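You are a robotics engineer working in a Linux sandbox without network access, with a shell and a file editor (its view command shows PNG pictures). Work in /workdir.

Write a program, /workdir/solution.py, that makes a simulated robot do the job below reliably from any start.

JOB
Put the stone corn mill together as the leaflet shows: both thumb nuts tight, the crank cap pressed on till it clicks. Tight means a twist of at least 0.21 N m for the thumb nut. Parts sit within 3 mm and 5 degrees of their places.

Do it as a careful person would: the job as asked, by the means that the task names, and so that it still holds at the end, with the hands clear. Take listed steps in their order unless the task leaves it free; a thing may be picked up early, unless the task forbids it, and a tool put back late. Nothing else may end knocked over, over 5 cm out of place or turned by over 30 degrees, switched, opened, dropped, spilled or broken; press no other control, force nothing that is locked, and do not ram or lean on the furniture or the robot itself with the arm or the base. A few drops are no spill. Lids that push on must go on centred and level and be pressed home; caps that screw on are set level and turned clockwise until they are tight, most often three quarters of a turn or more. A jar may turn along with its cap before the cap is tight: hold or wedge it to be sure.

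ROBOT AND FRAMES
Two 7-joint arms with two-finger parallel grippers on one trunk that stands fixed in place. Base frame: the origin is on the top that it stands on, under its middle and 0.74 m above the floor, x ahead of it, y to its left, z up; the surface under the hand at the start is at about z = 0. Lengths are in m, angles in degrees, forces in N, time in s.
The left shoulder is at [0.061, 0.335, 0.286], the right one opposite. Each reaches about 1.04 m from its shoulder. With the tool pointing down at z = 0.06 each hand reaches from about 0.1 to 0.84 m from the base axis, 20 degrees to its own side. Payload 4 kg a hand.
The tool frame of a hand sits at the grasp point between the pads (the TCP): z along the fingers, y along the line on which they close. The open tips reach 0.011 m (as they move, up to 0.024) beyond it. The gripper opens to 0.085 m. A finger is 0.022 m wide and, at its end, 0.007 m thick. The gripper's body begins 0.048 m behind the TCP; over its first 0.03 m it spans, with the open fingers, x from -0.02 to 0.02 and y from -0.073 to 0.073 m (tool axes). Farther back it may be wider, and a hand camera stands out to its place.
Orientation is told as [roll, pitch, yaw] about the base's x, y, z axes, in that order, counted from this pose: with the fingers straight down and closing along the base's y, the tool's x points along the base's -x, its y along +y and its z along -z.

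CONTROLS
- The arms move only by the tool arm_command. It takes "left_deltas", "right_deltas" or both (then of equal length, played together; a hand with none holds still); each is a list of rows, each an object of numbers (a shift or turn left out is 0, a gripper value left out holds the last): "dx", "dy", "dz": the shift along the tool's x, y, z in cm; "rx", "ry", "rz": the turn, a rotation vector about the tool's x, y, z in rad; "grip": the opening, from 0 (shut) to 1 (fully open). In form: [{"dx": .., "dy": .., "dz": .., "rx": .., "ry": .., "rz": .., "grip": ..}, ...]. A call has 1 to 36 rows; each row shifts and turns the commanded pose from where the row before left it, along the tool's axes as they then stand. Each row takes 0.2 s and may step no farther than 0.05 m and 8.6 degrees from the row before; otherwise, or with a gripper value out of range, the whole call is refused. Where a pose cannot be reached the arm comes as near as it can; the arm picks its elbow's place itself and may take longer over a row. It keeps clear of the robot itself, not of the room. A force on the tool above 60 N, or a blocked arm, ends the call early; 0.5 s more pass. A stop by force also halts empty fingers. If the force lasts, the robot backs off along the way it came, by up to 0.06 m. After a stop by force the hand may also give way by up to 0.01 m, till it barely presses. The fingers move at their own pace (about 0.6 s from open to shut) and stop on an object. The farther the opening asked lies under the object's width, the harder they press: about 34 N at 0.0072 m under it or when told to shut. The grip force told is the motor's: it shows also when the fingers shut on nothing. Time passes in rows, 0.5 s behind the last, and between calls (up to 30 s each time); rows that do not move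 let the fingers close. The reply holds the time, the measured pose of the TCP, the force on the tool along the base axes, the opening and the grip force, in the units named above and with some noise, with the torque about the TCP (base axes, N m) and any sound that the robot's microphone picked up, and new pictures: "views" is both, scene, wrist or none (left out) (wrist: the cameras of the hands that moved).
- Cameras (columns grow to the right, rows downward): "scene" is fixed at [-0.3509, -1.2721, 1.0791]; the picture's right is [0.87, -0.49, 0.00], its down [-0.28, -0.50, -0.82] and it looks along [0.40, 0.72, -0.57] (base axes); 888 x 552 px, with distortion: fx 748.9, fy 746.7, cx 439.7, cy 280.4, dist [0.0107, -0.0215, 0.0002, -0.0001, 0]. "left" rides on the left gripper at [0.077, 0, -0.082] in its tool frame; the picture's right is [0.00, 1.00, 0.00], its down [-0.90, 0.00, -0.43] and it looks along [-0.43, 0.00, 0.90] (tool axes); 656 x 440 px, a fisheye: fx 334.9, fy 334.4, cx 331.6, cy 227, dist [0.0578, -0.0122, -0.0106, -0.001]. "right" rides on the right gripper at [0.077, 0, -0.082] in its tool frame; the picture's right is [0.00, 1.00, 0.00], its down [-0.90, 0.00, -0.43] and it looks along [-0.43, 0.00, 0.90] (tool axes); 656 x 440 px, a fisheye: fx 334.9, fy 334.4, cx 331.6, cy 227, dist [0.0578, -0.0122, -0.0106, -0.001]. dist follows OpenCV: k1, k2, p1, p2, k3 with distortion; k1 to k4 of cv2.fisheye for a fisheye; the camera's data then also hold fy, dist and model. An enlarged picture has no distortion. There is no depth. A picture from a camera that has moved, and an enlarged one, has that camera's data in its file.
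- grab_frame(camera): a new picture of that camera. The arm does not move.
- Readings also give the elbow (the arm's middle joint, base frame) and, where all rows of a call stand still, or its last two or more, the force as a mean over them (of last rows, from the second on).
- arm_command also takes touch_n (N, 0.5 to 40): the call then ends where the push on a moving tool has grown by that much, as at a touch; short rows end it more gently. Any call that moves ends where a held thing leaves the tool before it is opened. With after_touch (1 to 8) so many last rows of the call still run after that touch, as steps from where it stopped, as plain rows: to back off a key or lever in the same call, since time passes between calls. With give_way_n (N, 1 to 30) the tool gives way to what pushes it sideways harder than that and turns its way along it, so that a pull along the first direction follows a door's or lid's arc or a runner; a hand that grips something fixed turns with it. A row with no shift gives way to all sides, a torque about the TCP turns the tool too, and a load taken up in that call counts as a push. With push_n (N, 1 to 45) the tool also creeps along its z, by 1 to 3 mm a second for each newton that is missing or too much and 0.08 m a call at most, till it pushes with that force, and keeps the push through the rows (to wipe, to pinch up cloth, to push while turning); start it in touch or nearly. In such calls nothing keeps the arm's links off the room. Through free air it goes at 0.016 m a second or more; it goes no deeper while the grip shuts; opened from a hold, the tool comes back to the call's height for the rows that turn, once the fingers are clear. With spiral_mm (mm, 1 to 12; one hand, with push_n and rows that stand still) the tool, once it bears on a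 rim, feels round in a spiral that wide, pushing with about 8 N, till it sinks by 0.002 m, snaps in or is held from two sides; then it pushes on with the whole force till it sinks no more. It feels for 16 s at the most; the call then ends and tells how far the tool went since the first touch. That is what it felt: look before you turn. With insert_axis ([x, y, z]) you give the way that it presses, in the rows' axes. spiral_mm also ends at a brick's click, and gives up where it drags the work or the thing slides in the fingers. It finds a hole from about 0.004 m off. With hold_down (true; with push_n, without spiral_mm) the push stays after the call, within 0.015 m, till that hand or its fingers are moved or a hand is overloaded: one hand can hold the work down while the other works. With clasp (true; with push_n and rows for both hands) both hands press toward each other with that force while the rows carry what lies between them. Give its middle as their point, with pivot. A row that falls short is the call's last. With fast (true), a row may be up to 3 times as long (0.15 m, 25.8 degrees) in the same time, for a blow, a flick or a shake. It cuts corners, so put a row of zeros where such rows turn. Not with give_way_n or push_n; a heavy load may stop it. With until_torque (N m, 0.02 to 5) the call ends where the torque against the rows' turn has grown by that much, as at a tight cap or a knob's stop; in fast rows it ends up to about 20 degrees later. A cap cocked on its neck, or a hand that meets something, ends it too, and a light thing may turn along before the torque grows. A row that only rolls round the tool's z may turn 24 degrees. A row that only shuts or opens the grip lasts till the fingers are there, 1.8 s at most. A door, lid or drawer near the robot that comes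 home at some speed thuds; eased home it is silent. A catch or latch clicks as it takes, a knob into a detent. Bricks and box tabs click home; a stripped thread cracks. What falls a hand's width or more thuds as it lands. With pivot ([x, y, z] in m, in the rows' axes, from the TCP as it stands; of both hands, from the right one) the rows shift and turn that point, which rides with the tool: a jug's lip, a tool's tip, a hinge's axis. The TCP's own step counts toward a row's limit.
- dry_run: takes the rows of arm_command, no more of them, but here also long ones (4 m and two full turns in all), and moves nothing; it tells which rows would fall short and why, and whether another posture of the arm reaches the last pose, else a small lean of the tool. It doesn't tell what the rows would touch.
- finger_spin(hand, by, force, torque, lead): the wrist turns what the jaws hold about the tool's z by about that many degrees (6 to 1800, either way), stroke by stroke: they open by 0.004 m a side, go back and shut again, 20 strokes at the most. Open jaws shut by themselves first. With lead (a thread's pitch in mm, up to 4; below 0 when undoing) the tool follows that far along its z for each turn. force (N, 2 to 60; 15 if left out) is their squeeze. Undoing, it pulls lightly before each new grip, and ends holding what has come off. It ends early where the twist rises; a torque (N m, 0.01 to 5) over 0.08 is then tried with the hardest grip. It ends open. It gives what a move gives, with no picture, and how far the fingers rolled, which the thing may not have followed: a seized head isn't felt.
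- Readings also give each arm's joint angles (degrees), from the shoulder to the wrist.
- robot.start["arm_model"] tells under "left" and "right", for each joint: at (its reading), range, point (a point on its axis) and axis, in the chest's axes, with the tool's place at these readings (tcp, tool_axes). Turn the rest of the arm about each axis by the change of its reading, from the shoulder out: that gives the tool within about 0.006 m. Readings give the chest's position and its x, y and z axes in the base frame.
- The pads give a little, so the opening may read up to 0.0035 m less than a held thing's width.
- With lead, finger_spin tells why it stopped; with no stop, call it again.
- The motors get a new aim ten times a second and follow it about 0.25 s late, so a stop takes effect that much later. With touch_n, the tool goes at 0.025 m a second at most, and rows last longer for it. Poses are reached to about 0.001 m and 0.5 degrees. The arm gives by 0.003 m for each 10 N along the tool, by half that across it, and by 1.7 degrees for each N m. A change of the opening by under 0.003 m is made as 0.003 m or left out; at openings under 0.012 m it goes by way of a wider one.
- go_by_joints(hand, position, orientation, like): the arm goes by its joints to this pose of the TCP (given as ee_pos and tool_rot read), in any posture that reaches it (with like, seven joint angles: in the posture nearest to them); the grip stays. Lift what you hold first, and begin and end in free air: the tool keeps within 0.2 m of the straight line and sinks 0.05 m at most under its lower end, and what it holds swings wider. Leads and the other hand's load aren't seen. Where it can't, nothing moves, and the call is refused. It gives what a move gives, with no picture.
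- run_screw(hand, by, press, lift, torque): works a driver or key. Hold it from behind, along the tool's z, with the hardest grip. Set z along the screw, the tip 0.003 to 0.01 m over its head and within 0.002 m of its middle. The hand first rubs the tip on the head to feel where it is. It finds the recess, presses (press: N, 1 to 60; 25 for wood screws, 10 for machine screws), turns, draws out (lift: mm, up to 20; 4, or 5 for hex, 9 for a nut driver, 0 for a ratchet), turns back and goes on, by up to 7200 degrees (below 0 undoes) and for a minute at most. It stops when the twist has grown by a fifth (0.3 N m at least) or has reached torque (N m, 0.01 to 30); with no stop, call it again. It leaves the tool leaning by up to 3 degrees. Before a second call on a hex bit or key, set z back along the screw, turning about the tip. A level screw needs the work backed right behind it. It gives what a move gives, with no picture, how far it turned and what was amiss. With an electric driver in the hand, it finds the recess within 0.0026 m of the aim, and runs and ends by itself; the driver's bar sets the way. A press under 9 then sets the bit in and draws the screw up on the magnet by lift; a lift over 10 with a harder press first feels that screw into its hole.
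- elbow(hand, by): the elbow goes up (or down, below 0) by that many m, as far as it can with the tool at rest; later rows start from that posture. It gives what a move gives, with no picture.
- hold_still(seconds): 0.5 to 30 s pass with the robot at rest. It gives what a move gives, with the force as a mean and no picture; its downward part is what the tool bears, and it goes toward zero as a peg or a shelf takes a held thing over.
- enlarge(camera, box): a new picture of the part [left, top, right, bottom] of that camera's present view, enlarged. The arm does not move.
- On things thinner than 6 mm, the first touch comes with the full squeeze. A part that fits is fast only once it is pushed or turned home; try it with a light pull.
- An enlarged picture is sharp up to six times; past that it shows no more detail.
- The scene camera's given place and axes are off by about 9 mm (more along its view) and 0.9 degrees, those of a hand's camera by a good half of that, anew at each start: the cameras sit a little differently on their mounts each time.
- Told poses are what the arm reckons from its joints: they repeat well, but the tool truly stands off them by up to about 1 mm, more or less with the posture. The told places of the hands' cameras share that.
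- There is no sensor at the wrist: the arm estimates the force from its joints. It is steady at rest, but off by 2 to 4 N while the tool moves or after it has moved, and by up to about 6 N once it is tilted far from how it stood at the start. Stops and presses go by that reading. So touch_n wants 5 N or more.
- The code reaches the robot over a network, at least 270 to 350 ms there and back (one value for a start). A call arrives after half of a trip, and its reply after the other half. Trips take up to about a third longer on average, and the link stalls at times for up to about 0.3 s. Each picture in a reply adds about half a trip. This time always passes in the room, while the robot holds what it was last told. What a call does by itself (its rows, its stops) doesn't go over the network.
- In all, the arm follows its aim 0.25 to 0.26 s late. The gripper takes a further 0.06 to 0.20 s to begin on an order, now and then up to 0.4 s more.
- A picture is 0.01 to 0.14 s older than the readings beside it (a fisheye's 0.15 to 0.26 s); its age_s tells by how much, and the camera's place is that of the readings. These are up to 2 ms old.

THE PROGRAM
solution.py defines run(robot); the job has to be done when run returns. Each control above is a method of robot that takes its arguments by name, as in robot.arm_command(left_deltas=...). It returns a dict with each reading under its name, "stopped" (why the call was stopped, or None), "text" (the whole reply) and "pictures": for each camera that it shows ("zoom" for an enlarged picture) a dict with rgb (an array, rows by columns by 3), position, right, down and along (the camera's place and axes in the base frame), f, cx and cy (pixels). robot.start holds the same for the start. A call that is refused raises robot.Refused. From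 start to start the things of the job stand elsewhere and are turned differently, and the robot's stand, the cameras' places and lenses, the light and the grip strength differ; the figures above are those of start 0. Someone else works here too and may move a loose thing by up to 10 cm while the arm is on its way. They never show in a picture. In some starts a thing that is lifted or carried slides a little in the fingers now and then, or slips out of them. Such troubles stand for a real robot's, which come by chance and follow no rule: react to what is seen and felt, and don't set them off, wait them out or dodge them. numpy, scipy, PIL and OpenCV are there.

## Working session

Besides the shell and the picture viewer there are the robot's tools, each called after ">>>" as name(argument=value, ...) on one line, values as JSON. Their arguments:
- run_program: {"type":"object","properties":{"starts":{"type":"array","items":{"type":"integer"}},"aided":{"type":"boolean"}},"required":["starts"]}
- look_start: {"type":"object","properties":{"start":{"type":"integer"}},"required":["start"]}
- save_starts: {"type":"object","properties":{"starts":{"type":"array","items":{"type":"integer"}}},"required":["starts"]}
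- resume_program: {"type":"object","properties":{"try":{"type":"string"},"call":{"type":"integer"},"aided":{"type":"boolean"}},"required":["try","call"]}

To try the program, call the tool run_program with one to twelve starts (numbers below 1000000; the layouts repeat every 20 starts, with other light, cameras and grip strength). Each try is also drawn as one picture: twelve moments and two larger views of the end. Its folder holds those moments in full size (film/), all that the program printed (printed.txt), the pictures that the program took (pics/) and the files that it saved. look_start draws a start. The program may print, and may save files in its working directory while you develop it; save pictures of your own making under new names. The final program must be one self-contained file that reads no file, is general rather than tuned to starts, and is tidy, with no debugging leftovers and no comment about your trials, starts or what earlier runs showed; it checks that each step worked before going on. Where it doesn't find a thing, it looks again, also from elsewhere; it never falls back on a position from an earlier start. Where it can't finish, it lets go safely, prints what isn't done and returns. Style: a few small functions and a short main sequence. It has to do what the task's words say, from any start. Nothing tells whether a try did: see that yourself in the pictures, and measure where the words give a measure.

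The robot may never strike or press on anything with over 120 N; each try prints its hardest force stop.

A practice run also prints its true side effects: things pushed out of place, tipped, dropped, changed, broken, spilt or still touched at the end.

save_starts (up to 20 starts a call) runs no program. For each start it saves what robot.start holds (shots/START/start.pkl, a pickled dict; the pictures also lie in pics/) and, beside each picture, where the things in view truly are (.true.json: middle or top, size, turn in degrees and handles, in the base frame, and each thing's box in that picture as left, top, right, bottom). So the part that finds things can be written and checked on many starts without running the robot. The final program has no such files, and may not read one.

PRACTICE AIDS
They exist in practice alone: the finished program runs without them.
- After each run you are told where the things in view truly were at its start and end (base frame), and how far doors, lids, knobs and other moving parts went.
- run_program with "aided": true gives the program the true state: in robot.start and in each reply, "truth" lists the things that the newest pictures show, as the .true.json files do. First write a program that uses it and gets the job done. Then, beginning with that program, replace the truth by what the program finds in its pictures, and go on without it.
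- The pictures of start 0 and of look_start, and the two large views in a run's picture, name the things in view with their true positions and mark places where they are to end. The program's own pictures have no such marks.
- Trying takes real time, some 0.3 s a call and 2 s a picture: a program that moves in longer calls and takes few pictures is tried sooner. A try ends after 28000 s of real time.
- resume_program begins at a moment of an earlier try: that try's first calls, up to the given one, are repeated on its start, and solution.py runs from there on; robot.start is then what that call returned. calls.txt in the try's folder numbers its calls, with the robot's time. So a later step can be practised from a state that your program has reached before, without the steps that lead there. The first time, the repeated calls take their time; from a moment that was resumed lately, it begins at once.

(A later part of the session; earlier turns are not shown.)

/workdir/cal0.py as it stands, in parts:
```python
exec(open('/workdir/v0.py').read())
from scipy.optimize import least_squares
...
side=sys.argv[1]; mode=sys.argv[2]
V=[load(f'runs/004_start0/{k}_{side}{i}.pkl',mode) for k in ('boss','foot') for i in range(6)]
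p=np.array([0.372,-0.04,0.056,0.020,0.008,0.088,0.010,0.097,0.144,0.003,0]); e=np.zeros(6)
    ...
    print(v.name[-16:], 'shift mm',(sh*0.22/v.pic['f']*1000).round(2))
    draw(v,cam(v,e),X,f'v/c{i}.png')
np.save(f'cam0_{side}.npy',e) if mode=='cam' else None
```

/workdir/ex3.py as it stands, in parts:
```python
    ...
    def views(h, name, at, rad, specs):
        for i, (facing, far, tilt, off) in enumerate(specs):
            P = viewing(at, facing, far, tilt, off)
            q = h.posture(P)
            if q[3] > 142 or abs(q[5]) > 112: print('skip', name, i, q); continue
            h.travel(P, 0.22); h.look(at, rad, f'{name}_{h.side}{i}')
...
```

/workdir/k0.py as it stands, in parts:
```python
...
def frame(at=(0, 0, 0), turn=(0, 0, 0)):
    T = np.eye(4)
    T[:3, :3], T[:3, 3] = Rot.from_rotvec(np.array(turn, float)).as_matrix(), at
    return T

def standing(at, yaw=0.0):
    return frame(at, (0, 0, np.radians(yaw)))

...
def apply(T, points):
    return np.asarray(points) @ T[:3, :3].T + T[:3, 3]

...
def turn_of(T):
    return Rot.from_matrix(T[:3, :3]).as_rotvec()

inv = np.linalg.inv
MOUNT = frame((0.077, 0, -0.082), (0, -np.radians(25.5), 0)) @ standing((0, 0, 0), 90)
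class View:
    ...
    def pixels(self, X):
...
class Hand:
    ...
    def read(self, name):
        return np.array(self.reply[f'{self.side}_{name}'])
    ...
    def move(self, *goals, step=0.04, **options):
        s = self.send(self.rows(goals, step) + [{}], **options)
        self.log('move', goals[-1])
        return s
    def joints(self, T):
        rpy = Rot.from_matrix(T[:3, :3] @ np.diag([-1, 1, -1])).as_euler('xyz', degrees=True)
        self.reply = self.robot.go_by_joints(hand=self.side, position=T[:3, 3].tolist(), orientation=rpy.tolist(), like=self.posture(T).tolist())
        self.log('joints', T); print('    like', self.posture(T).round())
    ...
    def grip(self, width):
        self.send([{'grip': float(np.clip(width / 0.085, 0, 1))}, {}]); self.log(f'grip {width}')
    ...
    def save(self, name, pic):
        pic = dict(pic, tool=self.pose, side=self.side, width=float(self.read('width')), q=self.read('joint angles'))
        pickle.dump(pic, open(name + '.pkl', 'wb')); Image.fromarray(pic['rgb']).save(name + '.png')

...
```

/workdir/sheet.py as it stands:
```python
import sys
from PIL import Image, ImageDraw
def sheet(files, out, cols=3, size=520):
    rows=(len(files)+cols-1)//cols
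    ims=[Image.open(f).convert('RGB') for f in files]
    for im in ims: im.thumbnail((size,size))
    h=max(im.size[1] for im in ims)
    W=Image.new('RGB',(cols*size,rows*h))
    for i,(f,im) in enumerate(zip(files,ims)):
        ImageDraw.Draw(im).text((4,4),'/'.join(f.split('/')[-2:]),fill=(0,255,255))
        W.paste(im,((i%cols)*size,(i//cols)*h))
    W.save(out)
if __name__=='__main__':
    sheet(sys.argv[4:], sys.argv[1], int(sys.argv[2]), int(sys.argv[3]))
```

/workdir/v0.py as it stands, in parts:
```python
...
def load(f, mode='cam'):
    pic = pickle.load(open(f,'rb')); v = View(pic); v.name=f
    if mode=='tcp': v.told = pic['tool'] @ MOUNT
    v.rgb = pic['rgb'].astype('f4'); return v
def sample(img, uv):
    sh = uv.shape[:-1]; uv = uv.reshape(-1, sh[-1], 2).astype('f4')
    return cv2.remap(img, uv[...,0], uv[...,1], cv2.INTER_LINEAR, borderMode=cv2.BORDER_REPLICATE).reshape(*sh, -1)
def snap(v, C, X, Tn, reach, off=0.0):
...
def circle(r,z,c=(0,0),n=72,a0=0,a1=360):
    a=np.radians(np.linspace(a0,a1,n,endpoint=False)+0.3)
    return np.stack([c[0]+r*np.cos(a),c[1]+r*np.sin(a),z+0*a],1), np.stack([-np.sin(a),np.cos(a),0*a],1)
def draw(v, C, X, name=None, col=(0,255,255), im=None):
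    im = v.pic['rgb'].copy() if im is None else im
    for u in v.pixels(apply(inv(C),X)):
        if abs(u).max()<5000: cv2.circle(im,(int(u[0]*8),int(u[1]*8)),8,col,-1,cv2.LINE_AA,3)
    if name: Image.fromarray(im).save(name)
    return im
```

View /workdir/v/a.png

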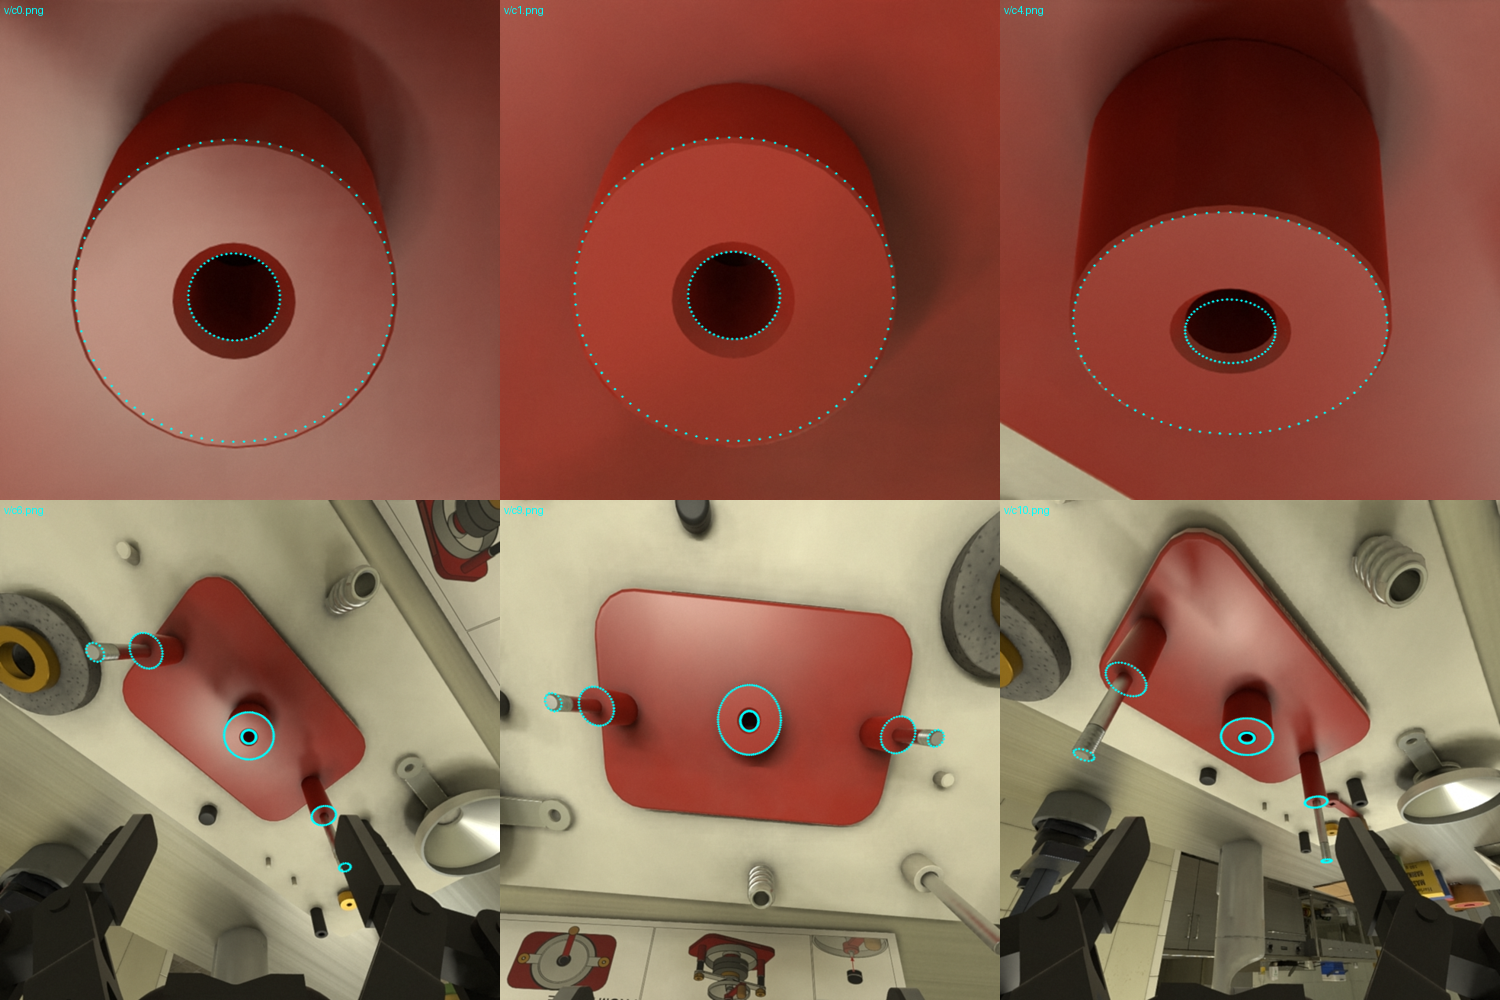

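```bash
cd /workdir; cat >> v0.py <<'EOF'
def inside(polygon, u, v):
    hit = np.zeros(u.shape, bool)
    for (a, b), (c, d) in zip(polygon, np.roll(polygon, 1, 0)):
        if b != d:
            hit ^= ((b > v) != (d > v)) & (u < a + (c - a) * (v - b) / (d - b))
    return hit
class Lathe:
    def __init__(s, *profile, at=(0,0)):
        s.profile, s.at = np.array(profile,float)/1000, np.array([*at,0])/1000
    def holds(s, X):
        return inside(s.profile, np.hypot(X[...,0]-s.at[0], X[...,1]-s.at[1]), X[...,2])
    def edges(s, eye):
        out=[circle(r,z,s.at,int(20+r*1500)) for r,z in s.profile if r>0]
        d=eye-s.at
        for (r,z0),(r1,z1) in zip(s.profile,np.roll(s.profile,-1,0)):
            if r==r1 and z1>z0 and 0<r<np.hypot(*d[:2]):
                z=np.linspace(z0,z1,int((z1-z0)/0.002)+4)[1:-1]
                for a in np.arctan2(d[1],d[0])+np.array([-1,1])*np.arccos(r/np.hypot(*d[:2])):
                    out.append((s.at+np.stack([r*np.cos(a)+0*z,r*np.sin(a)+0*z,z],1), np.tile([0,0,1.0],(len(z),1))))
        return out
class Prism:
    def __init__(s, outline, z0, z1): s.outline, s.z0, s.z1 = np.array(outline,float)/1000, z0/1000, z1/1000
    def holds(s, X): return inside(s.outline, X[...,0], X[...,1]) & (X[...,2]>s.z0) & (X[...,2]<s.z1)
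    def edges(s, eye):
        out=[]
        for a,b in zip(s.outline,np.roll(s.outline,1,0)):
            for p,q in (([*a,s.z1],[*b,s.z1]),([*a,s.z0],[*a,s.z1])):
                p,q=np.array(p),np.array(q); L=np.linalg.norm(q-p); X=np.linspace(p,q,int(6+L*200))[1:-1]
                out.append((X,np.tile((q-p)/L,(len(X),1))))
        return out
def edges(shape, eye):
    X,Tn=map(np.vstack,zip(*[e for s in shape for e in s.edges(eye)]))
    ray=eye-X; ray/=np.linalg.norm(ray,axis=1,keepdims=True)
    S=X[:,None]+ray[:,None]*np.geomspace(0.0006,0.11,50)[:,None]
    vis=~np.any([s.holds(S).any(1) for s in shape],0)
    return X[vis],Tn[vis]
EOF
cat > cal1.py <<'EOF'
exec(open('/workdir/v0.py').read())
from scipy.optimize import least_squares
import sys
def shape(p):
    zb,Rb,rc,rh,dh,zp,Rp,ys,z0=p*1000
    sh=[Lathe((rh,z0+1),(Rb+.5,z0),(Rb+.5,zb-.5),(Rb,zb),(rc,zb),(rh,zb-dh))]
    for s in (1,-1): sh+=[Lathe((0,z0),(Rp,z0),(Rp,zp),(0,zp),at=(0,s*ys)), Lathe((0,zp),(4,zp),(4,130.5),(2.5,132),(0,132),at=(0,s*ys))]
    return sh
def alle(sh,eye): return [np.vstack(a) for a in zip(*[e for s in sh for e in s.edges(eye)])]
def cam(v,e): return v.told@frame(e[:3],e[3:])
for side in ('left','right'):
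  for mode in ('tcp','cam'):
    V=[load(f'runs/004_start0/{k}_{side}{i}.pkl',mode) for k in ('boss','foot') for i in range(6)]
    p=np.array([0.054,0.0215,0.0082,0.0062,0.002,0.076,0.011,0.096,0.016]); e=np.load(f'cam0_{side}.npy'); t=np.array([0.372,-0.0402,0.012,0])
    for reach in (12,8,6,4,3,3,3):
        T=standing(t[:3],t[3]); O=[]
        for v in V:
            eye=apply(inv(T),cam(v,e)[:3,3]); X,Tn=edges(shape(p),eye); O.append((X,)+snap(v,cam(v,e),apply(T,X),Tn,reach if 'boss' in v.name else 3))
        def f(x):
            T=standing(x[6:9],x[9]); return np.concatenate([((v.pixels(apply(inv(cam(v,x[:6]))@T,o[0]))-o[1])*o[2]).sum(1)*np.sqrt(o[3]) for v,o in zip(V,O)])
        r=least_squares(f,np.r_[e,t],loss='cauchy',f_scale=max(0.7,reach/5),x_scale='jac'); e,t=r.x[:6],r.x[6:]
    print(side,mode,'cam',e[:3]*1000,np.degrees(e[3:]),'foot',t*1000,r.cost)
    T=standing(t[:3],t[3]); sh=[]
    for i,v in enumerate(V):
        X,Tn=edges(shape(p),apply(inv(T),cam(v,e)[:3,3]))
        o=snap(v,cam(v,e),apply(T,X),Tn,5); sh.append(np.linalg.lstsq(o[1]*o[2][:,None],o[3]*o[2],rcond=None)[0]*0.22/v.pic['f']*1000)
        draw(v,cam(v,e),apply(T,X),f'v/c{i}.png')
    print(np.array(sh[:6]).T.round(2))
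    np.save(f'cam1_{side}_{mode}.npy',e)
EOF
python3 cal1.py
cat > hough.py <<'EOF'
exec(open('/workdir/v0.py').read())
def cam(v): e=np.load(f"cam1_{v.pic['side']}_tcp.npy"); return v.pic['tool']@MOUNT@frame(e[:3],e[3:])
def hough(V,c,R,Z,step):
    rs=np.arange(0.001,R,step); zs=np.arange(Z[0],Z[1],step); a=np.radians(np.arange(0,360,4)); H=[]
    for v in V:
        img=cv2.GaussianBlur(v.rgb,(0,0),0.8); Ci=inv(cam(v)); h=np.zeros((len(zs),len(rs)))
        for i,z in enumerate(zs):
            X=np.stack([c[0]+rs[:,None]*np.cos(a),c[1]+rs[:,None]*np.sin(a),z+c[2]+0*rs[:,None]*a],-1)
            uv=v.pixels(apply(Ci,X)); t=np.roll(uv,1,1)-np.roll(uv,-1,1); t/=np.linalg.norm(t,axis=2,keepdims=True); n=t[...,::-1]*[1,-1]
            g=np.linalg.norm(sample(img,uv+n)-sample(img,uv-n),axis=2); h[i]=(g/(g+10)).mean(1)
        H.append(h)
    return rs,zs,H
EOF
```

```text
left tcp cam [-0.8146  5.1972 -6.9381] [ 0.3726 -0.0686  0.2279] foot [372.1837 -40.4756  12.8652 -69.3054] 792.9208663774884
[[ 0.26  0.08  0.03  0.02 -0.16  0.03]
 [ 0.06  0.13  0.02 -0.04 -0.02  0.02]]
left cam cam [-0.0851  5.4604 -7.1711] [ 0.3886 -0.2804  0.385 ] foot [ 371.0558  -40.3289   13.1516 -249.2887] 709.5011336807629
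[[ 0.11  0.01 -0.03 -0.02  0.06  0.01]
 [ 0.04  0.05  0.07 -0.04  0.27  0.03]]
right tcp cam [ 4.6424 -2.2725  4.2165] [ 0.1994 -0.5406 -0.3431] foot [371.7579 -40.0091  12.4365  97.4189] 865.508030146193
[[ 0.12  0.02 -0.08  0.04 -0.01  0.01]
 [ 0.07  0.07  0.04 -0.03  0.04  0.09]]
right cam cam [ 4.0309 -2.7857  4.5602] [ 0.1074 -0.4312 -0.1896] foot [371.9099 -40.3416  11.7882  31.4063] 864.3245136400312
[[ 0.02 -0.02 -0.03  0.02  0.04  0.01]
 [-0.03  0.13  0.12 -0.06  0.06  0.18]]
```

```bash
cd /workdir; python3 - <<'EOF'
exec(open('/workdir/v0.py').read())
for side in ('left','right'):
  for f in sorted(glob.glob(f'runs/004_start0/*_{side}*.pkl')):
    if 'foot' in f: continue
    v=load(f); T=v.pic['tool']; d=(v.told[:3,3]-(T@MOUNT)[:3,3])*1000
    print(f[16:-4].ljust(18),'base',d.round(1),'tool',(T[:3,:3].T@d).round(1),np.degrees(turn_of(inv(T)@v.told@inv(MOUNT))).round(2),v.pic['q'].round())
EOF
```

```text
boss_left0         base [-0.5  0.5 -0.1] tool [-0.7  0.   0.1] [-0.07  0.02 -0.07] [ 37.  31. -19.  91.  11.  60. -10.]
boss_left1         base [-0.8  0.3 -0.2] tool [-0.4 -0.7  0.2] [ 0.05 -0.05  0.01] [ 52.  30.   3.  90.  -2.  60. -89.]
boss_left2         base [-0.7 -0.  -0.2] tool [0.5 0.4 0.2] [-0.08  0.04 -0.03] [ 24.  36. -41.  89.  26.  64.  70.]
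boss_left3         base [-0.7 -0.   0.2] tool [-0.  -0.7 -0.2] [ 0.1   0.04 -0.01] [  63.   34.   14.   66.   -8.   81. -139.]
boss_left4         base [-1.3  0.5  0.1] tool [-1.1  0.6  0.4] [-0.11 -0.01 -0.02] [ 45.  58. -15.  44.  10. 105.  -6.]
boss_left5         base [-1.   0.2 -0.3] tool [-0.   1.   0.3] [-0.1  -0.01 -0.05] [ 39.  37. -31.  73.  19.  75.  30.]
lower_left1        base [-1.2  0.4 -0. ] tool [-1.   0.5  0.7] [-0.07  0.01  0.01] [ 19.  35. -11. 107.  12.  74.   3.]
pan_left0          base [-1.  -0.1  0.2] tool [-1.   0.1 -0.2] [ 0.02 -0.05 -0.08] [  0.  27.  -3. 100.   2.  52.  -4.]
pan_left1          base [-0.5  0.1  0.2] tool [-0.2  0.5 -0.2] [-0.08  0.03 -0.08] [ 10.  37. -17.  92.  32.  65.  49.]
park_left          base [-1.  -0.2  0.3] tool [-1.   0.2 -0.3] [ 0.04 -0.04 -0.03] [ 5.  4.  0. 96.  0. 80. -5.]
spindle_left0      base [-0.6  0.3  0. ] tool [-0.5  0.4 -0. ] [-0.08 -0.03 -0.03] [ 11.  27. -21.  90.  10.  66.  26.]
spindle_left1      base [-0.5  0.8  0.2] tool [-0.7  0.5  0.4] [-0.13  0.05  0.02] [ 37.  48. -16.  66.  36. 100.  34.]
spindle_left2      base [-1.1  0.4  0.1] tool [-0.8  0.5  0.6] [-0.07 -0.04  0.06] [ 37.  57.  14.  44.   2. 118.  22.]
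spindlefull_left0  base [-1.1  0.4  0.1] tool [-0.8  0.5  0.6] [-0.06 -0.04  0.06] [ 37.  57.  14.  44.   2. 118.  22.]
upper_left0        base [-1.2  0.1  0.1] tool [-1.1  0.3 -0.1] [-0.   -0.05 -0.07] [ 28.  11. -17. 132.   5.  38. -30.]
upper_left1        base [-1.4 -0.   0.3] tool [-1.2 -0.7  0.5] [-0.02 -0.   -0.07] [  7.  33.  -5. 110. -22.  66. -28.]
boss_right0        base [ 0.3 -0.3 -0.2] tool [-0.1  0.4  0.2] [ 0.03  0.01 -0.02] [ 26.  24. -22. 102.  11.  55.  -8.]
boss_right1        base [ 0.3 -0.4 -0.2] tool [-0.5 -0.1  0.2] [-0.02  0.02 -0.04] [ 12.  30. -44. 100.  24.  59.  71.]
boss_right2        base [ 0.1 -0.6 -0.3] tool [0.4 0.4 0.3] [ 0.03 -0.06 -0.06] [ 44.  23.  -0. 102.   0.  55. -89.]
boss_right3        base [ 0.5 -0.4 -0.6] tool [-0.4 -0.4  0.6] [ 0.03  0.1  -0.06] [  7.  36. -55.  77.  29.  81. 124.]
boss_right4        base [ 0.3 -0.4 -0.1] tool [-0.   0.5  0.2] [ 0.    0.04 -0.08] [ 36.  49. -16.  63.  10.  95.  -6.]
boss_right5        base [ 0.2 -0.2 -0.8] tool [0.2 0.2 0.8] [-0.02 -0.09 -0.07] [ 33.  26.  -6.  86.   3.  67. -44.]
cap_right0         base [ 0.  -0.7 -0.8] tool [-0.7  0.   0.8] [ 0.05 -0.01  0.02] [ 31.  20. -21. 132.  14.  30.  28.]
cap_right1         base [ 0.8 -1.1 -0.1] tool [-1.1 -0.6  0.6] [-0.01  0.11 -0.03] [ 58.  33. -29. 128.  55.  49.  20.]
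crank_right0       base [ 0.2 -0.8 -0.6] tool [0.2 0.8 0.6] [-0.01 -0.    0.01] [  7.   8.   0. 134.  -0.  38.  -6.]
crank_right1       base [ 0.1 -0.4 -0.2] tool [0.3 0.3 0. ] [-0.01  0.06 -0.02] [ -2.  40.   6.  96. -11.  78.  -7.]
hopper_right0      base [-0.1 -0.8 -0.2] tool [-0.1  0.8  0.2] [ 0.   -0.01 -0.07] [  6.  19.   3. 108.  -1.  53.  -3.]
hopper_right1      base [-0.2 -0.5  0.2] tool [-0.1  0.5 -0.1] [-0.06 -0.01 -0.  ] [ -3.  56.   6.  58. -12. 100. -11.]
nut_right1         base [ 0.2 -0.2  0.1] tool [ 0.1 -0.1 -0.2] [-0.08  0.03  0.04] [-22.  42.  14. 117. -28.  64.  -3.]
park_right         base [-0.  -0.7 -0.7] tool [-0.   0.7  0.7] [ 0.04 -0.05 -0.07] [-16.   6.  -5.  95.   1.  80.  11.]
sleeve_right0      base [ 0.1 -0.8 -0.5] tool [0.1 0.8 0.5] [-0.01 -0.04  0.04] [ 15.  18.  -3. 130.   2.  33. -19.]
sleeve_right1      base [-0.2 -0.1 -0.3] tool [0.1 0.2 0.3] [-0.05 -0.    0.01] [ -7.  40.   8. 110. -34.  62. -21.]
worm_right0        base [-0.4 -0.6 -0.6] tool [-0.4 -0.6  0.7] [-0.04 -0.01 -0.1 ] [  7.  38. -57.  88.  37.  78.  37.]
worm_right1        base [ 0.2 -0.7 -0.7] tool [-0.6 -0.   0.8] [ 0.08 -0.02 -0.01] [  7.  38. -57.  88.  37.  78.  37.]
```

```bash
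cd /workdir; cat > hough2.py <<'EOF'
exec(open('/workdir/hough.py').read())
from scipy.optimize import minimize
from scipy.ndimage import maximum_filter
D='runs/004_start0/'
jobs={'pan':(['pan_left0','pan_left1'],(0.52,0.31),0.08,0.034),
'lower':(['lower_left1'],(0.277,0.275),0.053,0.038),
'upper':(['upper_left0','upper_left1'],(0.277,0.14),0.053,0.038),
'hopper':(['hopper_right0','hopper_right1'],(0.462,-0.302),0.061,0.05),
'nut':(['nut_right1'],(0.281,-0.338),0.016,0.02),
'sleeve':(['sleeve_right0','sleeve_right1'],(0.376,-0.242),0.012,0.04),
'cap':(['cap_right0','cap_right1'],(0.25,-0.087),0.013,0.02),
'spindle':(['spindle_left0','spindle_left1'],(0.482,0.125),0.008,0.175),
}
def rect(v,c,R,Z,px=500):
    C=cam(v); d=C[:2,3]-c; d/=np.linalg.norm(d); t=np.array([-d[1],d[0]])
    s=max(2*R,Z[1]-Z[0])/px
    u,z=np.meshgrid(np.arange(-R,R,s),np.arange(Z[1],Z[0],-s))
    X=np.stack([c[0]+u*t[0],c[1]+u*t[1],z+0.012],-1)
    im=sample(v.rgb,v.pixels(apply(inv(C),X))).astype('u1').copy()
    return im
for n,(fs,c,R,H) in jobs.items():
    V=[load(D+f+'.pkl') for f in fs]
    if len(V)<2: continue
    Z=(-0.003,H) if n!='spindle' else (0.13,H)
    step=0.0002 if R<0.03 else 0.0004
    best=None
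    def peak(cc,st):
        rs,zs,Hs=hough(V,(*cc,0.012),R,Z,st); return rs,zs,np.sqrt(Hs[0]*Hs[1])
    r=minimize(lambda d:-np.sort(peak(np.array(c)+d/1000,step*1.5)[2].ravel())[-10:].mean(),[0,0],method='Nelder-Mead',options=dict(initial_simplex=[[0,0],[.5,0],[0,.5]],xatol=0.08,fatol=1,maxfev=25))
    cc=np.array(c)+r.x/1000; rs,zs,h=peak(cc,step)
    m=(h==maximum_filter(h,size=(7,3)))&(h>0.45*h.max()); o=sorted([(-h[i,j],rs[j]*1000,zs[i]*1000) for i,j in zip(*np.nonzero(m))])[:14]
    print(n,r.x.round(2),[(round(b,1),round(c_,1),round(-a,2)) for a,b,c_ in np.array(o).tolist()])
    Image.fromarray(cv2.resize((h[::-1]/h.max()*255).astype('u1'),None,fx=3,fy=3)).save(f'v/h_{n}.png')
EOF
time python3 hough2.py; python3 sheet.py v/a.png 3 600 v/h_*.png
```

```text
pan [0.36 0.  ] [(74.6, 30.2, 0.77), (23.4, 13.8, 0.74), (72.6, 6.2, 0.7), (24.2, 0.6, 0.69), (76.2, 30.2, 0.67), (23.0, 3.0, 0.67), (73.8, 3.0, 0.58), (22.2, 7.8, 0.55), (18.2, 5.8, 0.54), (26.6, 3.8, 0.53), (19.8, 4.6, 0.52), (20.6, 5.8, 0.51), (21.4, 10.2, 0.49), (25.0, 9.0, 0.48)]
upper [ 0.18 -0.37] [(50.2, 20.6, 0.81), (25.4, 35.4, 0.79), (14.6, 34.6, 0.78), (26.2, 35.0, 0.78), (15.4, 35.8, 0.73), (14.2, 22.6, 0.55), (13.4, 23.0, 0.51), (23.8, 14.6, 0.41), (29.4, 25.4, 0.39), (26.2, 22.2, 0.39), (24.2, 19.0, 0.38), (11.8, 31.8, 0.38), (14.2, 3.0, 0.38), (15.4, 18.6, 0.38)]
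hopper [0.06 0.45] [(55.0, 45.8, 0.88), (58.2, 45.8, 0.79), (55.0, 35.4, 0.67), (13.0, 8.2, 0.66), (14.2, 8.2, 0.65), (16.2, 5.8, 0.65), (56.6, 32.2, 0.63), (16.2, 2.6, 0.62), (11.8, 6.2, 0.62), (58.2, 33.4, 0.61), (15.4, -0.2, 0.58), (17.0, -1.4, 0.48), (60.6, 32.6, 0.48), (12.2, 19.0, 0.47)]
sleeve [ 0.31 -0.17] [(10.0, 35.8, 0.57), (10.0, 36.6, 0.57), (9.6, 38.2, 0.43), (4.4, 35.4, 0.37), (5.4, 36.4, 0.32), (5.2, 39.2, 0.31), (4.0, 38.6, 0.29), (3.6, 39.4, 0.28), (10.2, 32.8, 0.28), (4.4, 36.8, 0.26), (5.6, 38.0, 0.26)]
cap [0.33 0.19] [(10.8, 14.8, 0.56), (10.8, -0.2, 0.35), (11.2, 11.8, 0.32), (11.0, 10.2, 0.29), (10.8, 9.2, 0.28), (8.8, 16.4, 0.28), (8.4, 16.6, 0.27), (9.8, 15.6, 0.27), (11.8, 1.0, 0.27), (11.0, 2.0, 0.27), (12.2, 11.0, 0.26), (11.2, 3.4, 0.26)]
spindle [-0.09  0.3 ] [(3.0, 168.0, 0.64), (1.8, 169.2, 0.57), (5.8, 144.0, 0.56), (2.0, 141.2, 0.5), (4.2, 158.4, 0.47), (4.2, 159.4, 0.45), (3.0, 159.0, 0.44), (6.0, 145.4, 0.44), (1.8, 142.8, 0.43), (2.8, 141.6, 0.43), (4.0, 144.0, 0.43), (6.2, 138.8, 0.42), (3.0, 156.0, 0.42), (3.4, 156.4, 0.41)]
real	0m10.381s
user	0m10.495s
sys	0m0.072s
```

```bash
cd /workdir; mkdir -p src; cat > src/a_geom.py <<'EOF'
"""Assemble the stone corn mill in the leaflet's order, guided by the hand cameras.

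Poses are 4x4 matrices in the base frame (m, degrees); shapes are written in mm.
"""
from dataclasses import dataclass, field

import cv2
import numpy as np
from numpy.linalg import inv, norm
from scipy.spatial.transform import Rotation


class Trouble(Exception):
    """A step did not work out."""


# ------------------------------------------------------------------ geometry

def frame(at=(0, 0, 0), turn=(0, 0, 0)):
    """Pose from a place and a rotation vector in degrees."""
    pose = np.eye(4)
    pose[:3, :3] = cv2.Rodrigues(np.radians(np.array(turn, float)))[0]
    pose[:3, 3] = at
    return pose


def upright(at, yaw=0.0):
    return frame(at, (0, 0, yaw))


def tool(at, facing, tilt=0.0):
    """Fingers down, camera on the side `facing`, wrist leaning that way by `tilt`."""
    return upright(at, facing) @ frame(turn=(0, tilt, 0)) @ np.diag([1.0, -1, -1, 1])


def apply(pose, points):
    return np.asarray(points) @ pose[:3, :3].T + pose[:3, 3]


def raised(pose, by):
    return frame((0, 0, by)) @ pose


def turn_of(pose):
    return Rotation.from_matrix(pose[:3, :3]).as_rotvec(degrees=True)


def bearing(vector):
    return np.degrees(np.arctan2(vector[1], vector[0]))


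def heading(pose):
    return bearing(pose[:3, 0])


def lean(pose):
    """Angle between a part's axis and the vertical."""
    return np.degrees(np.arccos(np.clip(pose[2, 2], -1, 1)))


def wrap(angle, period=360):
    return (angle + period / 2) % period - period / 2


def inside(polygon, u, v):
    hit = np.zeros(u.shape, bool)
    for (a, b), (c, d) in zip(polygon, np.roll(polygon, 1, 0)):
        if b != d:
            hit ^= ((b > v) != (d > v)) & (u < a + (c - a) * (v - b) / (d - b))
    return hit


def segment(start, end):
    """Points along a straight edge, and its direction at each."""
    start, end = np.array(start), np.array(end)
    length = norm(end - start)
    points = np.linspace(start, end, int(6 + min(length, 0.06) * 400))[1:-1]
    return points, np.tile((end - start) / length, (len(points), 1))


class Lathe:
    """A solid of revolution, given by its (radius, height) profile."""

    def __init__(self, *profile, at=(0, 0)):
        self.profile, self.at = np.array(profile) / 1000, np.array([*at, 0]) / 1000

    def holds(self, points):
        return inside(self.profile, norm((points - self.at)[..., :2], axis=-1), points[..., 2])

    def edges(self, eye):
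        towards = eye - self.at
        for (r, z), (next_r, next_z) in zip(self.profile, np.roll(self.profile, -1, 0)):
            if r > 0:
                a = np.linspace(0, 2 * np.pi, int(20 + r * 1500), endpoint=False)
                yield (self.at + np.stack([r * np.cos(a), r * np.sin(a), z + 0 * a], 1),
                       np.stack([-np.sin(a), np.cos(a), 0 * a], 1))
            if r == next_r and next_z > z and 0 < r < norm(towards[:2]):
                half = np.degrees(np.arccos(r / norm(towards[:2])))
                for side in (half, -half):
                    rim = upright(self.at, bearing(towards) + side)
                    yield segment(*apply(rim, [(r, 0, z), (r, 0, next_z)]))


class Block:
    """An upright box between two corners."""

    def __init__(self, low, high):
        self.low, self.high = np.array(low) / 1000, np.array(high) / 1000

    def holds(self, points):
        return ((points > self.low) & (points < self.high)).all(-1)

    def edges(self, eye):
        (x0, y0, z0), (x1, y1, z1) = self.low, self.high
        corners = [(x0, y0), (x1, y0), (x1, y1), (x0, y1)]
        for a, b in zip(corners, corners[1:] + corners[:1]):
            yield segment((*a, z1), (*b, z1))
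            if z1 - z0 > 0.01:
                yield segment((*a, z0), (*a, z1))


def hidden(shape, points, eye):
    """Which of the points the shape hides from the eye."""
    rays = (eye - points) / norm(eye - points, axis=1, keepdims=True)
    samples = points[:, None] + rays[:, None] * np.geomspace(0.0006, 0.1, 50)[:, None]
    return np.any([solid.holds(samples).any(1) for solid in shape], 0)


def outline(shape, eye):
    """The shape's edge points that the eye sees, and their directions."""
    points, along = map(np.vstack, zip(*[edge for solid in shape for edge in solid.edges(eye)]))
    seen = ~hidden(shape, points, eye)
    return points[seen], along[seen]

EOF
cat > src/b_shapes.py <<'EOF'

# ------------------------------------------------------------------ the mill

BOARD = 0.012  # height of the parts board
STUD = 96  # from the mill's axis to each stud

FOOT = [Lathe((6.2, 17), (22, 16), (22, 53.5), (21.5, 54), (8.2, 54), (6.2, 52))] + [
    Lathe((0, 16), (11, 16), (11, 76), (4, 76), (4, 130.5), (2.5, 132), (0, 132), at=(0, y))
    for y in (STUD, -STUD)]
PAN = [Lathe((23.2, 0), (76, 0), (76, 30), (74.5, 30), (74.5, 2), (25, 2), (25, 14), (23.2, 14))]
SPINDLE = [Lathe((0, 0), (6, 0), (6, 144), (0, 144)), Block((-4, -4, 144), (4, 4, 159)),
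           Lathe((0, 159), (3, 159), (3, 167.8), (1.8, 169), (0, 169))]
LOWER = [Lathe((6.3, 0), (50, 0), (50, 21.5), (12, 22), (12, 33.5), (11.5, 34), (7.5, 34), (6.3, 32.8))]
UPPER = [Lathe((14.3, 0), (50, 0), (50, 21), (26, 22), (26, 34.4), (25.4, 35), (15.2, 35), (14.3, 34.1))]
WORM = [Lathe((6.3, 0), (9, 0), (9, 57.5), (8.5, 58), (7.3, 58), (6.3, 57))]
SLEEVE = [Lathe((4.4, 0), (10, 0), (10, 35.5), (9.5, 36), (5.5, 36), (4.4, 35))]
HOPPER = [Lathe((13, 0), (16, 0), (16, 7), (58, 34), (58, 46), (55, 46), (55, 35.5), (13, 8))] + [
    solid for s in (1, -1) for solid in (
        Lathe((4.5, 0), (14, 0), (14, 5), (5.5, 5), (4.5, 4), at=(s * STUD, 0)),
        Block((min(s * 16, s * 86), -11, 0), (max(s * 16, s * 86), 11, 4)))]
NUT = [Lathe((4, 0), (9.5, 0), (9.5, 4), (13.5, 5), (13.5, 17), (4.2, 17))]
CRANK = [Lathe((0, 0), (12, 0), (12, 11.3), (11.3, 12), (0, 12)), Block((-4.3, -4.3, 11), (4.3, 4.3, 12)),
         Block((9, -8, 0), (90, 8, 8)), Lathe((0, 8), (13, 12), (13, 38), (0, 44), at=(81, 0))]
CAP = [Lathe((0, 0), (11, 0), (11, 14.5), (0, 16))]

EOF
cat > src/c_vision.py <<'EOF'

# ------------------------------------------------------------------ vision

def sample(image, pixels):
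    u, v = np.moveaxis(pixels.astype('f4'), -1, 0)
    return cv2.remap(image, u, v, cv2.INTER_LINEAR)


class View:
    """A picture from a hand's camera, with the tool's pose when it was taken."""

    def __init__(self, picture, tool_pose, fingers=()):
        self.lens, self.tool, self.fingers = picture, tool_pose, fingers
        self.rgb = picture['rgb'].astype('f4')

    def pixels(self, points):
        """Where points, given in the camera's frame, lie in the picture."""
        lens, (x, y, z) = self.lens, np.moveaxis(points, -1, 0)
        scale = 1 / np.maximum(z, 1e-6)
        if lens.get('model') == 'fisheye':
            r = np.hypot(x, y) + 1e-12
            angle = np.arctan2(r, z)
            scale = angle * np.polyval([*lens['dist'][::-1], 1], angle ** 2) / r
        return np.stack([lens['f'] * x * scale + lens['cx'],
                         lens.get('fy', lens['f']) * y * scale + lens['cy']], -1)

    def trace(self, shape, pose):
        """The visible edge points of a shape at that pose in the camera's frame, their pixels and normals."""
        points, along = outline(shape, inv(pose)[:3, 3])
        pixels = self.pixels(apply(pose, points))
        tangents = self.pixels(apply(pose, points + 1e-4 * along)) - pixels
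        normals = tangents[:, ::-1] * (-1, 1) / (norm(tangents, axis=1, keepdims=True) + 1e-12)
        seen = ((pixels > 3) & (pixels < np.array(self.rgb.shape[1::-1]) - 4)).all(1)
        if self.fingers:
            seen &= ~hidden(self.fingers, apply(MOUNT @ pose, points), MOUNT[:3, 3])
        return points[seen], pixels[seen], normals[seen]

    def snap(self, pixels, normals, reach):
        """How far along each normal the best edge lies, and how clear it is (0 to 1)."""
        image = cv2.GaussianBlur(self.rgb, (0, 0), max(0.8, reach / 10))
        steps = np.linspace(-reach, reach, 25)
        lines = pixels[:, None] + steps[:, None] * normals[:, None]
        profile = sum(sample(image, lines + k * normals[:, None, ::-1] * (1, -1)) for k in (-2, 0, 2)) / 3
        slope = norm(profile[:, 2:] - profile[:, :-2], axis=2) * 6 / min(reach, 10)
        before, here, after = slope[:, :-2], slope[:, 1:-1], slope[:, 2:]
        peaks = here * (here >= before) * (here >= after)
        best = np.arange(len(pixels)), np.argmax(peaks * np.exp(-3 * (steps[2:-2] / reach) ** 2), 1)
        between = 0.5 * (before - after)[best] / np.minimum((before - 2 * here + after)[best], -1e-6)
        return steps[2 + best[1]] + np.clip(between, -1, 1) * reach / 12, peaks[best] ** 2 / (peaks[best] ** 2 + 9)

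    def best_shift(self, pixels, normals, reach):
        """The shift of an outline, up to `reach` pixels, that lays it best on the picture's edges."""
        step = max(1.0, reach / 20)
        field_ = edge_field(self.rgb, step)
        shifts = np.mgrid[-20:21, -20:21].reshape(2, -1).T * reach / 20
        found = sample(field_, pixels + shifts[:, None])
        return shifts[np.argmax((found * doubled(normals)).sum((1, 2)))]


def doubled(directions):
    """Directions at twice their angle, so that opposite ones agree."""
    x, y = np.moveaxis(directions, -1, 0)
    return np.stack([x * x - y * y, 2 * x * y], -1)


def edge_field(rgb, blur):
    """The doubled direction across the edge at each pixel; clear edges have length 1."""
    image = cv2.GaussianBlur(rgb, (0, 0), max(0.8, blur / 2))
    slope = np.stack(np.gradient(image, axis=(1, 0)), -1) * max(1, blur / 2)
    return cv2.GaussianBlur(doubled(slope).sum(2) / ((slope ** 2).sum((2, 3))[..., None] + 16), (0, 0), blur / 1.5)


def fit(shape, views, place, slack, reach):
    """Lay the shape's edges on those in the views.

    place(values, view) is the shape's pose in that view's camera, `slack` tells how far from
    zero each value may lie, and `reach` (m) how far off the outline may be at first.
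    Returns the values and the share of the outline that was found.
    """
    slack, values = np.array(slack, float), np.zeros(len(slack))
    for round_, window in enumerate((0, 14, 10, 7, 5, 4, 3, 3)):
        rows, misses, weights = [], [], []
        for view in views:
            pose = place(values, view)
            points, pixels, normals = view.trace(shape, pose)
            if len(points) < 10:
                return values, 0.0
            per_m = view.lens['f'] / norm(apply(pose, points), axis=1).mean()
            if round_ == 0:
                miss, weight = normals @ view.best_shift(pixels, normals, reach * per_m), np.ones(len(points))
            else:
                miss, weight = view.snap(pixels, normals, np.clip(window * per_m / 8000, 3, window))
            nudged = [view.pixels(apply(place(values + d, view), points)) for d in np.diag(slack / 100)]
            rows.append(((np.array(nudged) - pixels) * normals).sum(2).T * 100)
            misses.append(miss)
            weights.append(weight)
        rows, misses, weights = map(np.concatenate, (rows, misses, weights))
        step, left = np.zeros(len(slack)), misses
        for _ in range(5):
            trust = weights / (1 + (left / (window / 3 or 1e3)) ** 2) ** 2 / 20
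            step = np.linalg.solve(rows.T * trust @ rows + np.eye(len(slack)),
                                   rows.T * trust @ misses - values / slack)
            left = misses - rows @ step
        values += step * slack
    return values, float(np.mean(weights * (abs(left) < 1.3)))


MOUNT = frame((0.077, 0, -0.082), (0, -25.5, 0)) @ upright((0, 0, 0), 90)  # camera in the tool's frame

EOF
cat > dev.py <<'EOF'
import sys, glob, pickle, time
from PIL import Image
for f in sorted(glob.glob('/workdir/src/[a-f]_*.py')): exec(compile(open(f).read(), f, 'exec'))
np.set_printoptions(precision=3, suppress=True, linewidth=200)
from sheet import sheet
def load(f):
    pic = pickle.load(open(f,'rb')); v = View(pic, pic['tool']); v.name=f; return v
def draw(v, shape, pose, name, crop=False):
    im = v.lens['rgb'].copy(); _, px, n = v.trace(shape, pose)
    for u in px: cv2.circle(im,(int(u[0]*8),int(u[1]*8)),7,(0,255,255),-1,cv2.LINE_AA,3)
    Image.fromarray(im).save(name); return name
EOF
cat > t1.py <<'EOF'
exec(open('/workdir/dev.py').read())
D='runs/004_start0/'
def cam(v): e=np.load(f"cam1_{v.lens['side']}_tcp.npy"); return v.tool@MOUNT@frame(e[:3],np.degrees(e[3:]))
jobs=[(PAN,['pan_left0','pan_left1'],(0.52,0.31),0),(LOWER,['lower_left1'],(0.277,0.275),0),(UPPER,['upper_left0','upper_left1'],(0.277,0.14),0),
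(HOPPER,['hopper_right0','hopper_right1'],(0.462,-0.302),90),(NUT,['nut_right1'],(0.281,-0.338),0),(SLEEVE,['sleeve_right0','sleeve_right1'],(0.376,-0.242),0),
(CAP,['cap_right0','cap_right1'],(0.25,-0.087),0),(SPINDLE,['spindle_left0','spindle_left1'],(0.482,0.125),0),(CRANK,['crank_right0','crank_right1'],(0.332,-0.256),-90)]
out=[]
for sh,fs,c,yaw in jobs:
    V=[load(D+f+'.pkl') for f in fs]; T=upright((*c,0.012),yaw)
    place=lambda p,v: inv(cam(v))@T@upright(p[:3],p[3])
    t=time.time(); p,q=fit(sh,V,place,[0.005,0.005,0.001,3],0.005); print(fs[0],p[:3]*1000,p[3],q,time.time()-t)
    for v,f in zip(V,fs): out.append(draw(v,sh,place(p,v),f'v/o_{f}.png'))
sheet([o for o in out if o[-5]=='1' or 'crank' in o or 'hopper' in o or 'cap' in o],'v/a.png',4,480)
EOF
python3 t1.py
```

```text
pan_left0 [ 0.405 -0.354  0.44 ] -0.02438571677080832 0.630050757313612 0.2217729091644287
lower_left1 [ 0.951 -0.641 -0.922] 0.0050090724676398095 0.5779625320718942 0.08466196060180664
upper_left0 [ 0.294 -0.445  0.519] -0.008279923650251785 0.6982240484738762 0.17713356018066406
hopper_right0 [ 0.452 -0.195  0.092] -0.16900304642134464 0.7908885935438598 0.32212018966674805
nut_right1 [-0.842  1.069 -0.192] 0.00046680439340879336 0.49918045678420575 0.1170039176940918
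sleeve_right0 [ 0.1   -0.097  0.252] 0.0008492136303640161 0.5244469605887477 0.1655113697052002
cap_right0 [0.311 0.228 0.152] 0.0015844941150100164 0.5221856136014285 0.15604543685913086
spindle_left0 [-0.095  0.223  0.242] 0.8730208881778017 0.7206523225643683 0.18375515937805176
crank_right0 [-1.54  -0.291  1.098] 0.9832232869592382 0.5078301248944376 0.1720125675201416
```

View /workdir/v/a.png

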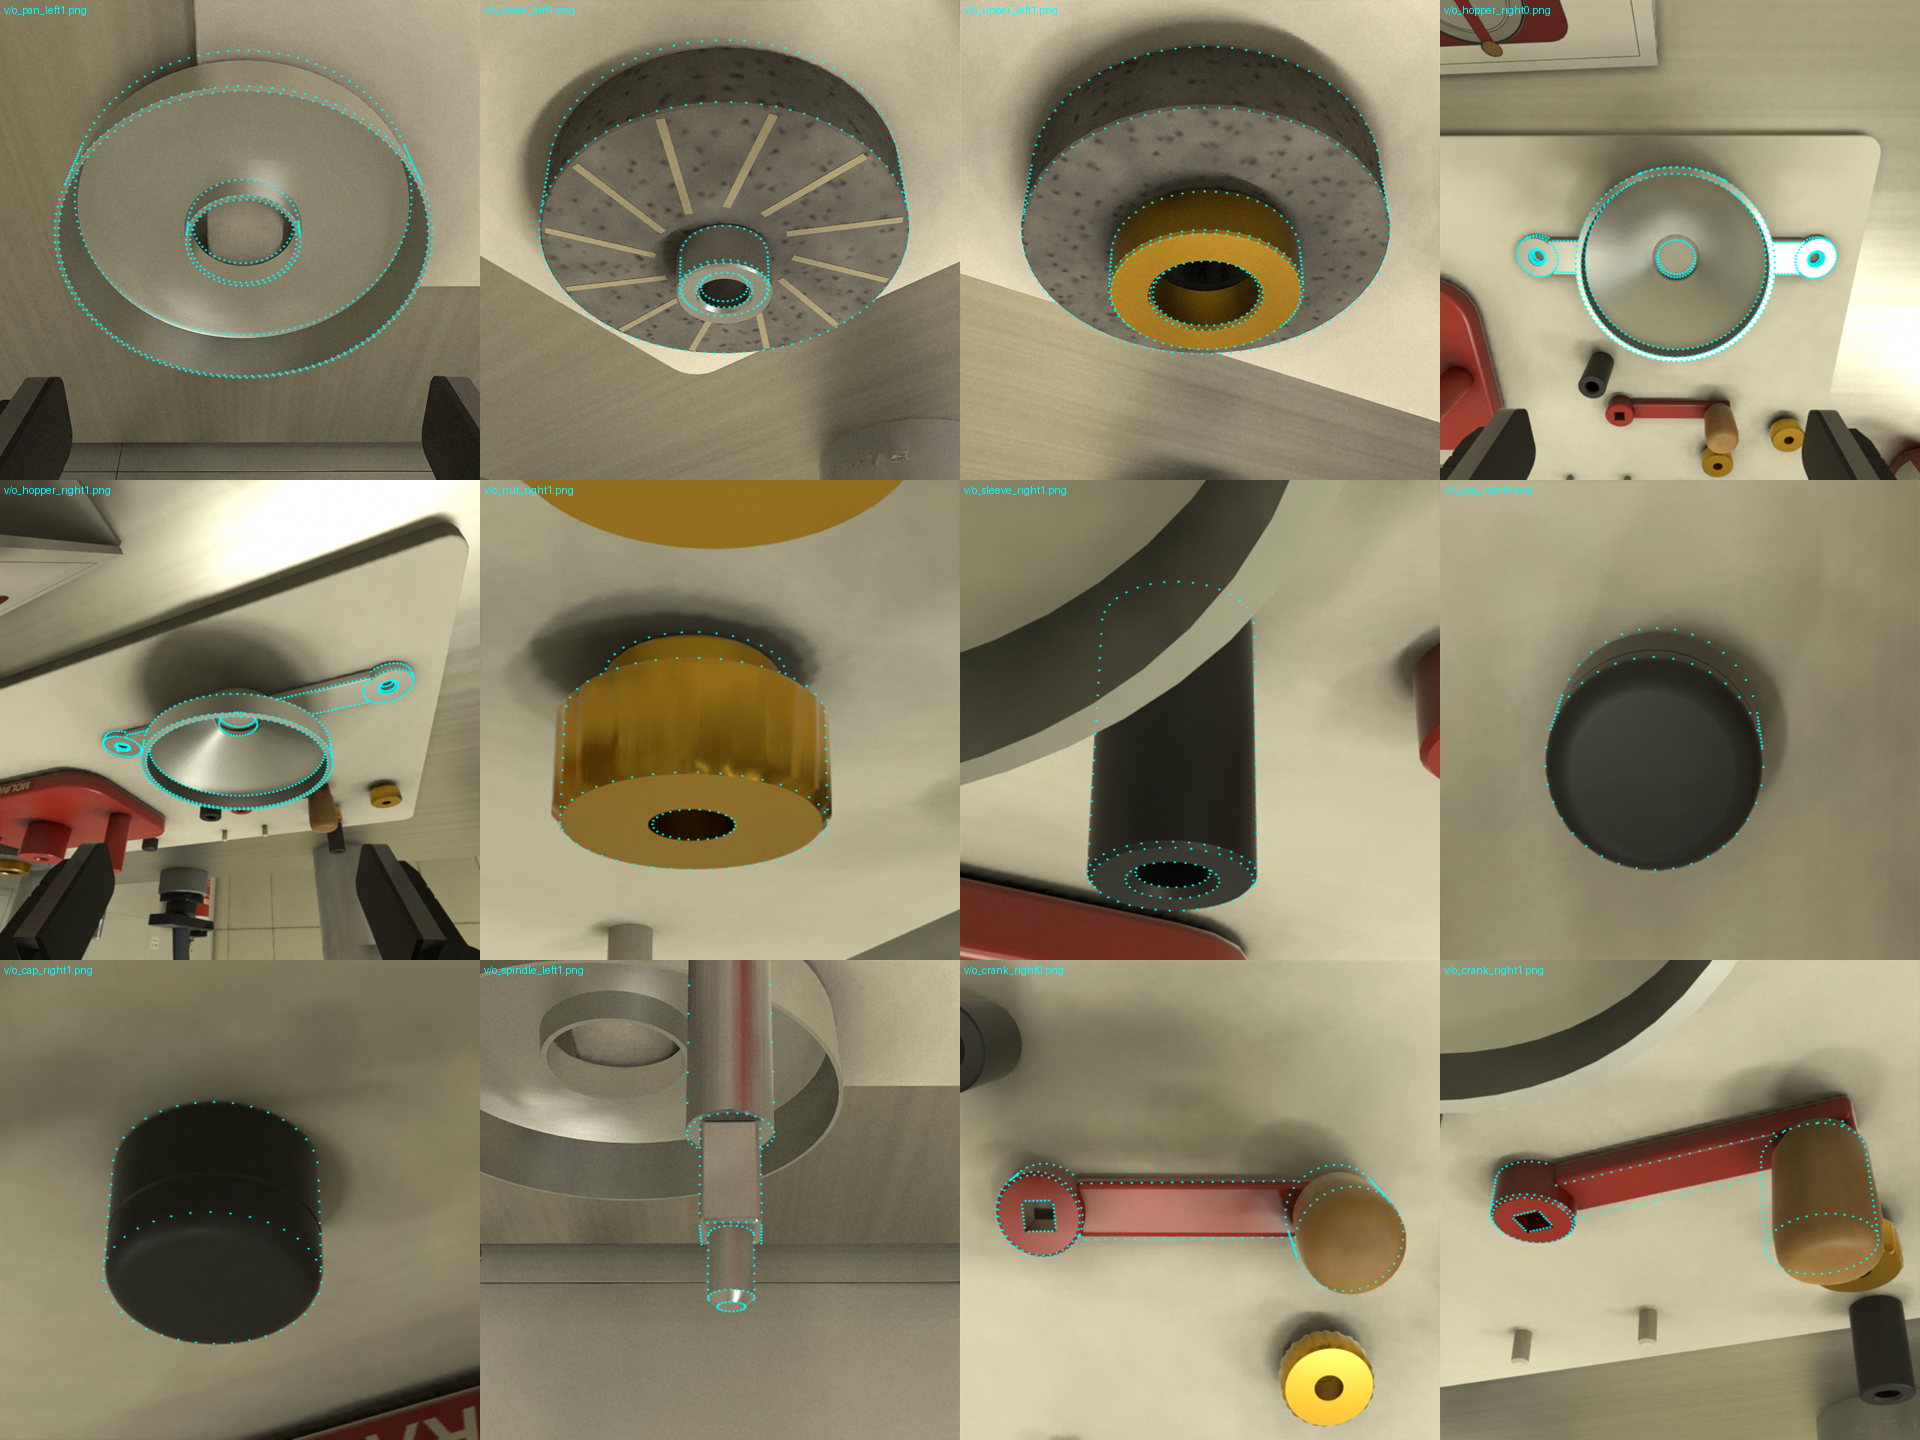

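```bash
cd /workdir; cat > ex4.py <<'EOF'
def run(robot):
    L, R = Hand(robot, 'left'), Hand(robot, 'right')
    sc = View(robot.start['pictures']['scene'])
    def shot(name):
        u,v = sc.pixels(apply(inv(sc.told), R.pose[:3,3]+[0,0,0.08]))
        pic = robot.enlarge(camera='scene', box=[int(u-130),max(0,int(v-130)),int(u+130),int(v+130)])['pictures']['zoom']; R.save(name,pic)
    at=np.array([0.40,-0.30,0.2]); d=sc.told[:3,3]-at; az=np.degrees(np.arctan2(d[1],d[0])); print(az)
    R.joints(tool(at, az+90)); shot('side'); R.grip(0.025); shot('side25')
    R.move(tool(at, az+180)); shot('front25'); R.grip(0.085); shot('front85')
    for w in (0.085,0.05,0.024,0.012):
        R.grip(w); R.save(f'fing{int(w*1000)}', robot.enlarge(camera='right', box=[180,150,480,440])['pictures']['zoom'])
EOF
cat k0.py ex4.py > solution.py
```

```text
(no output)
```

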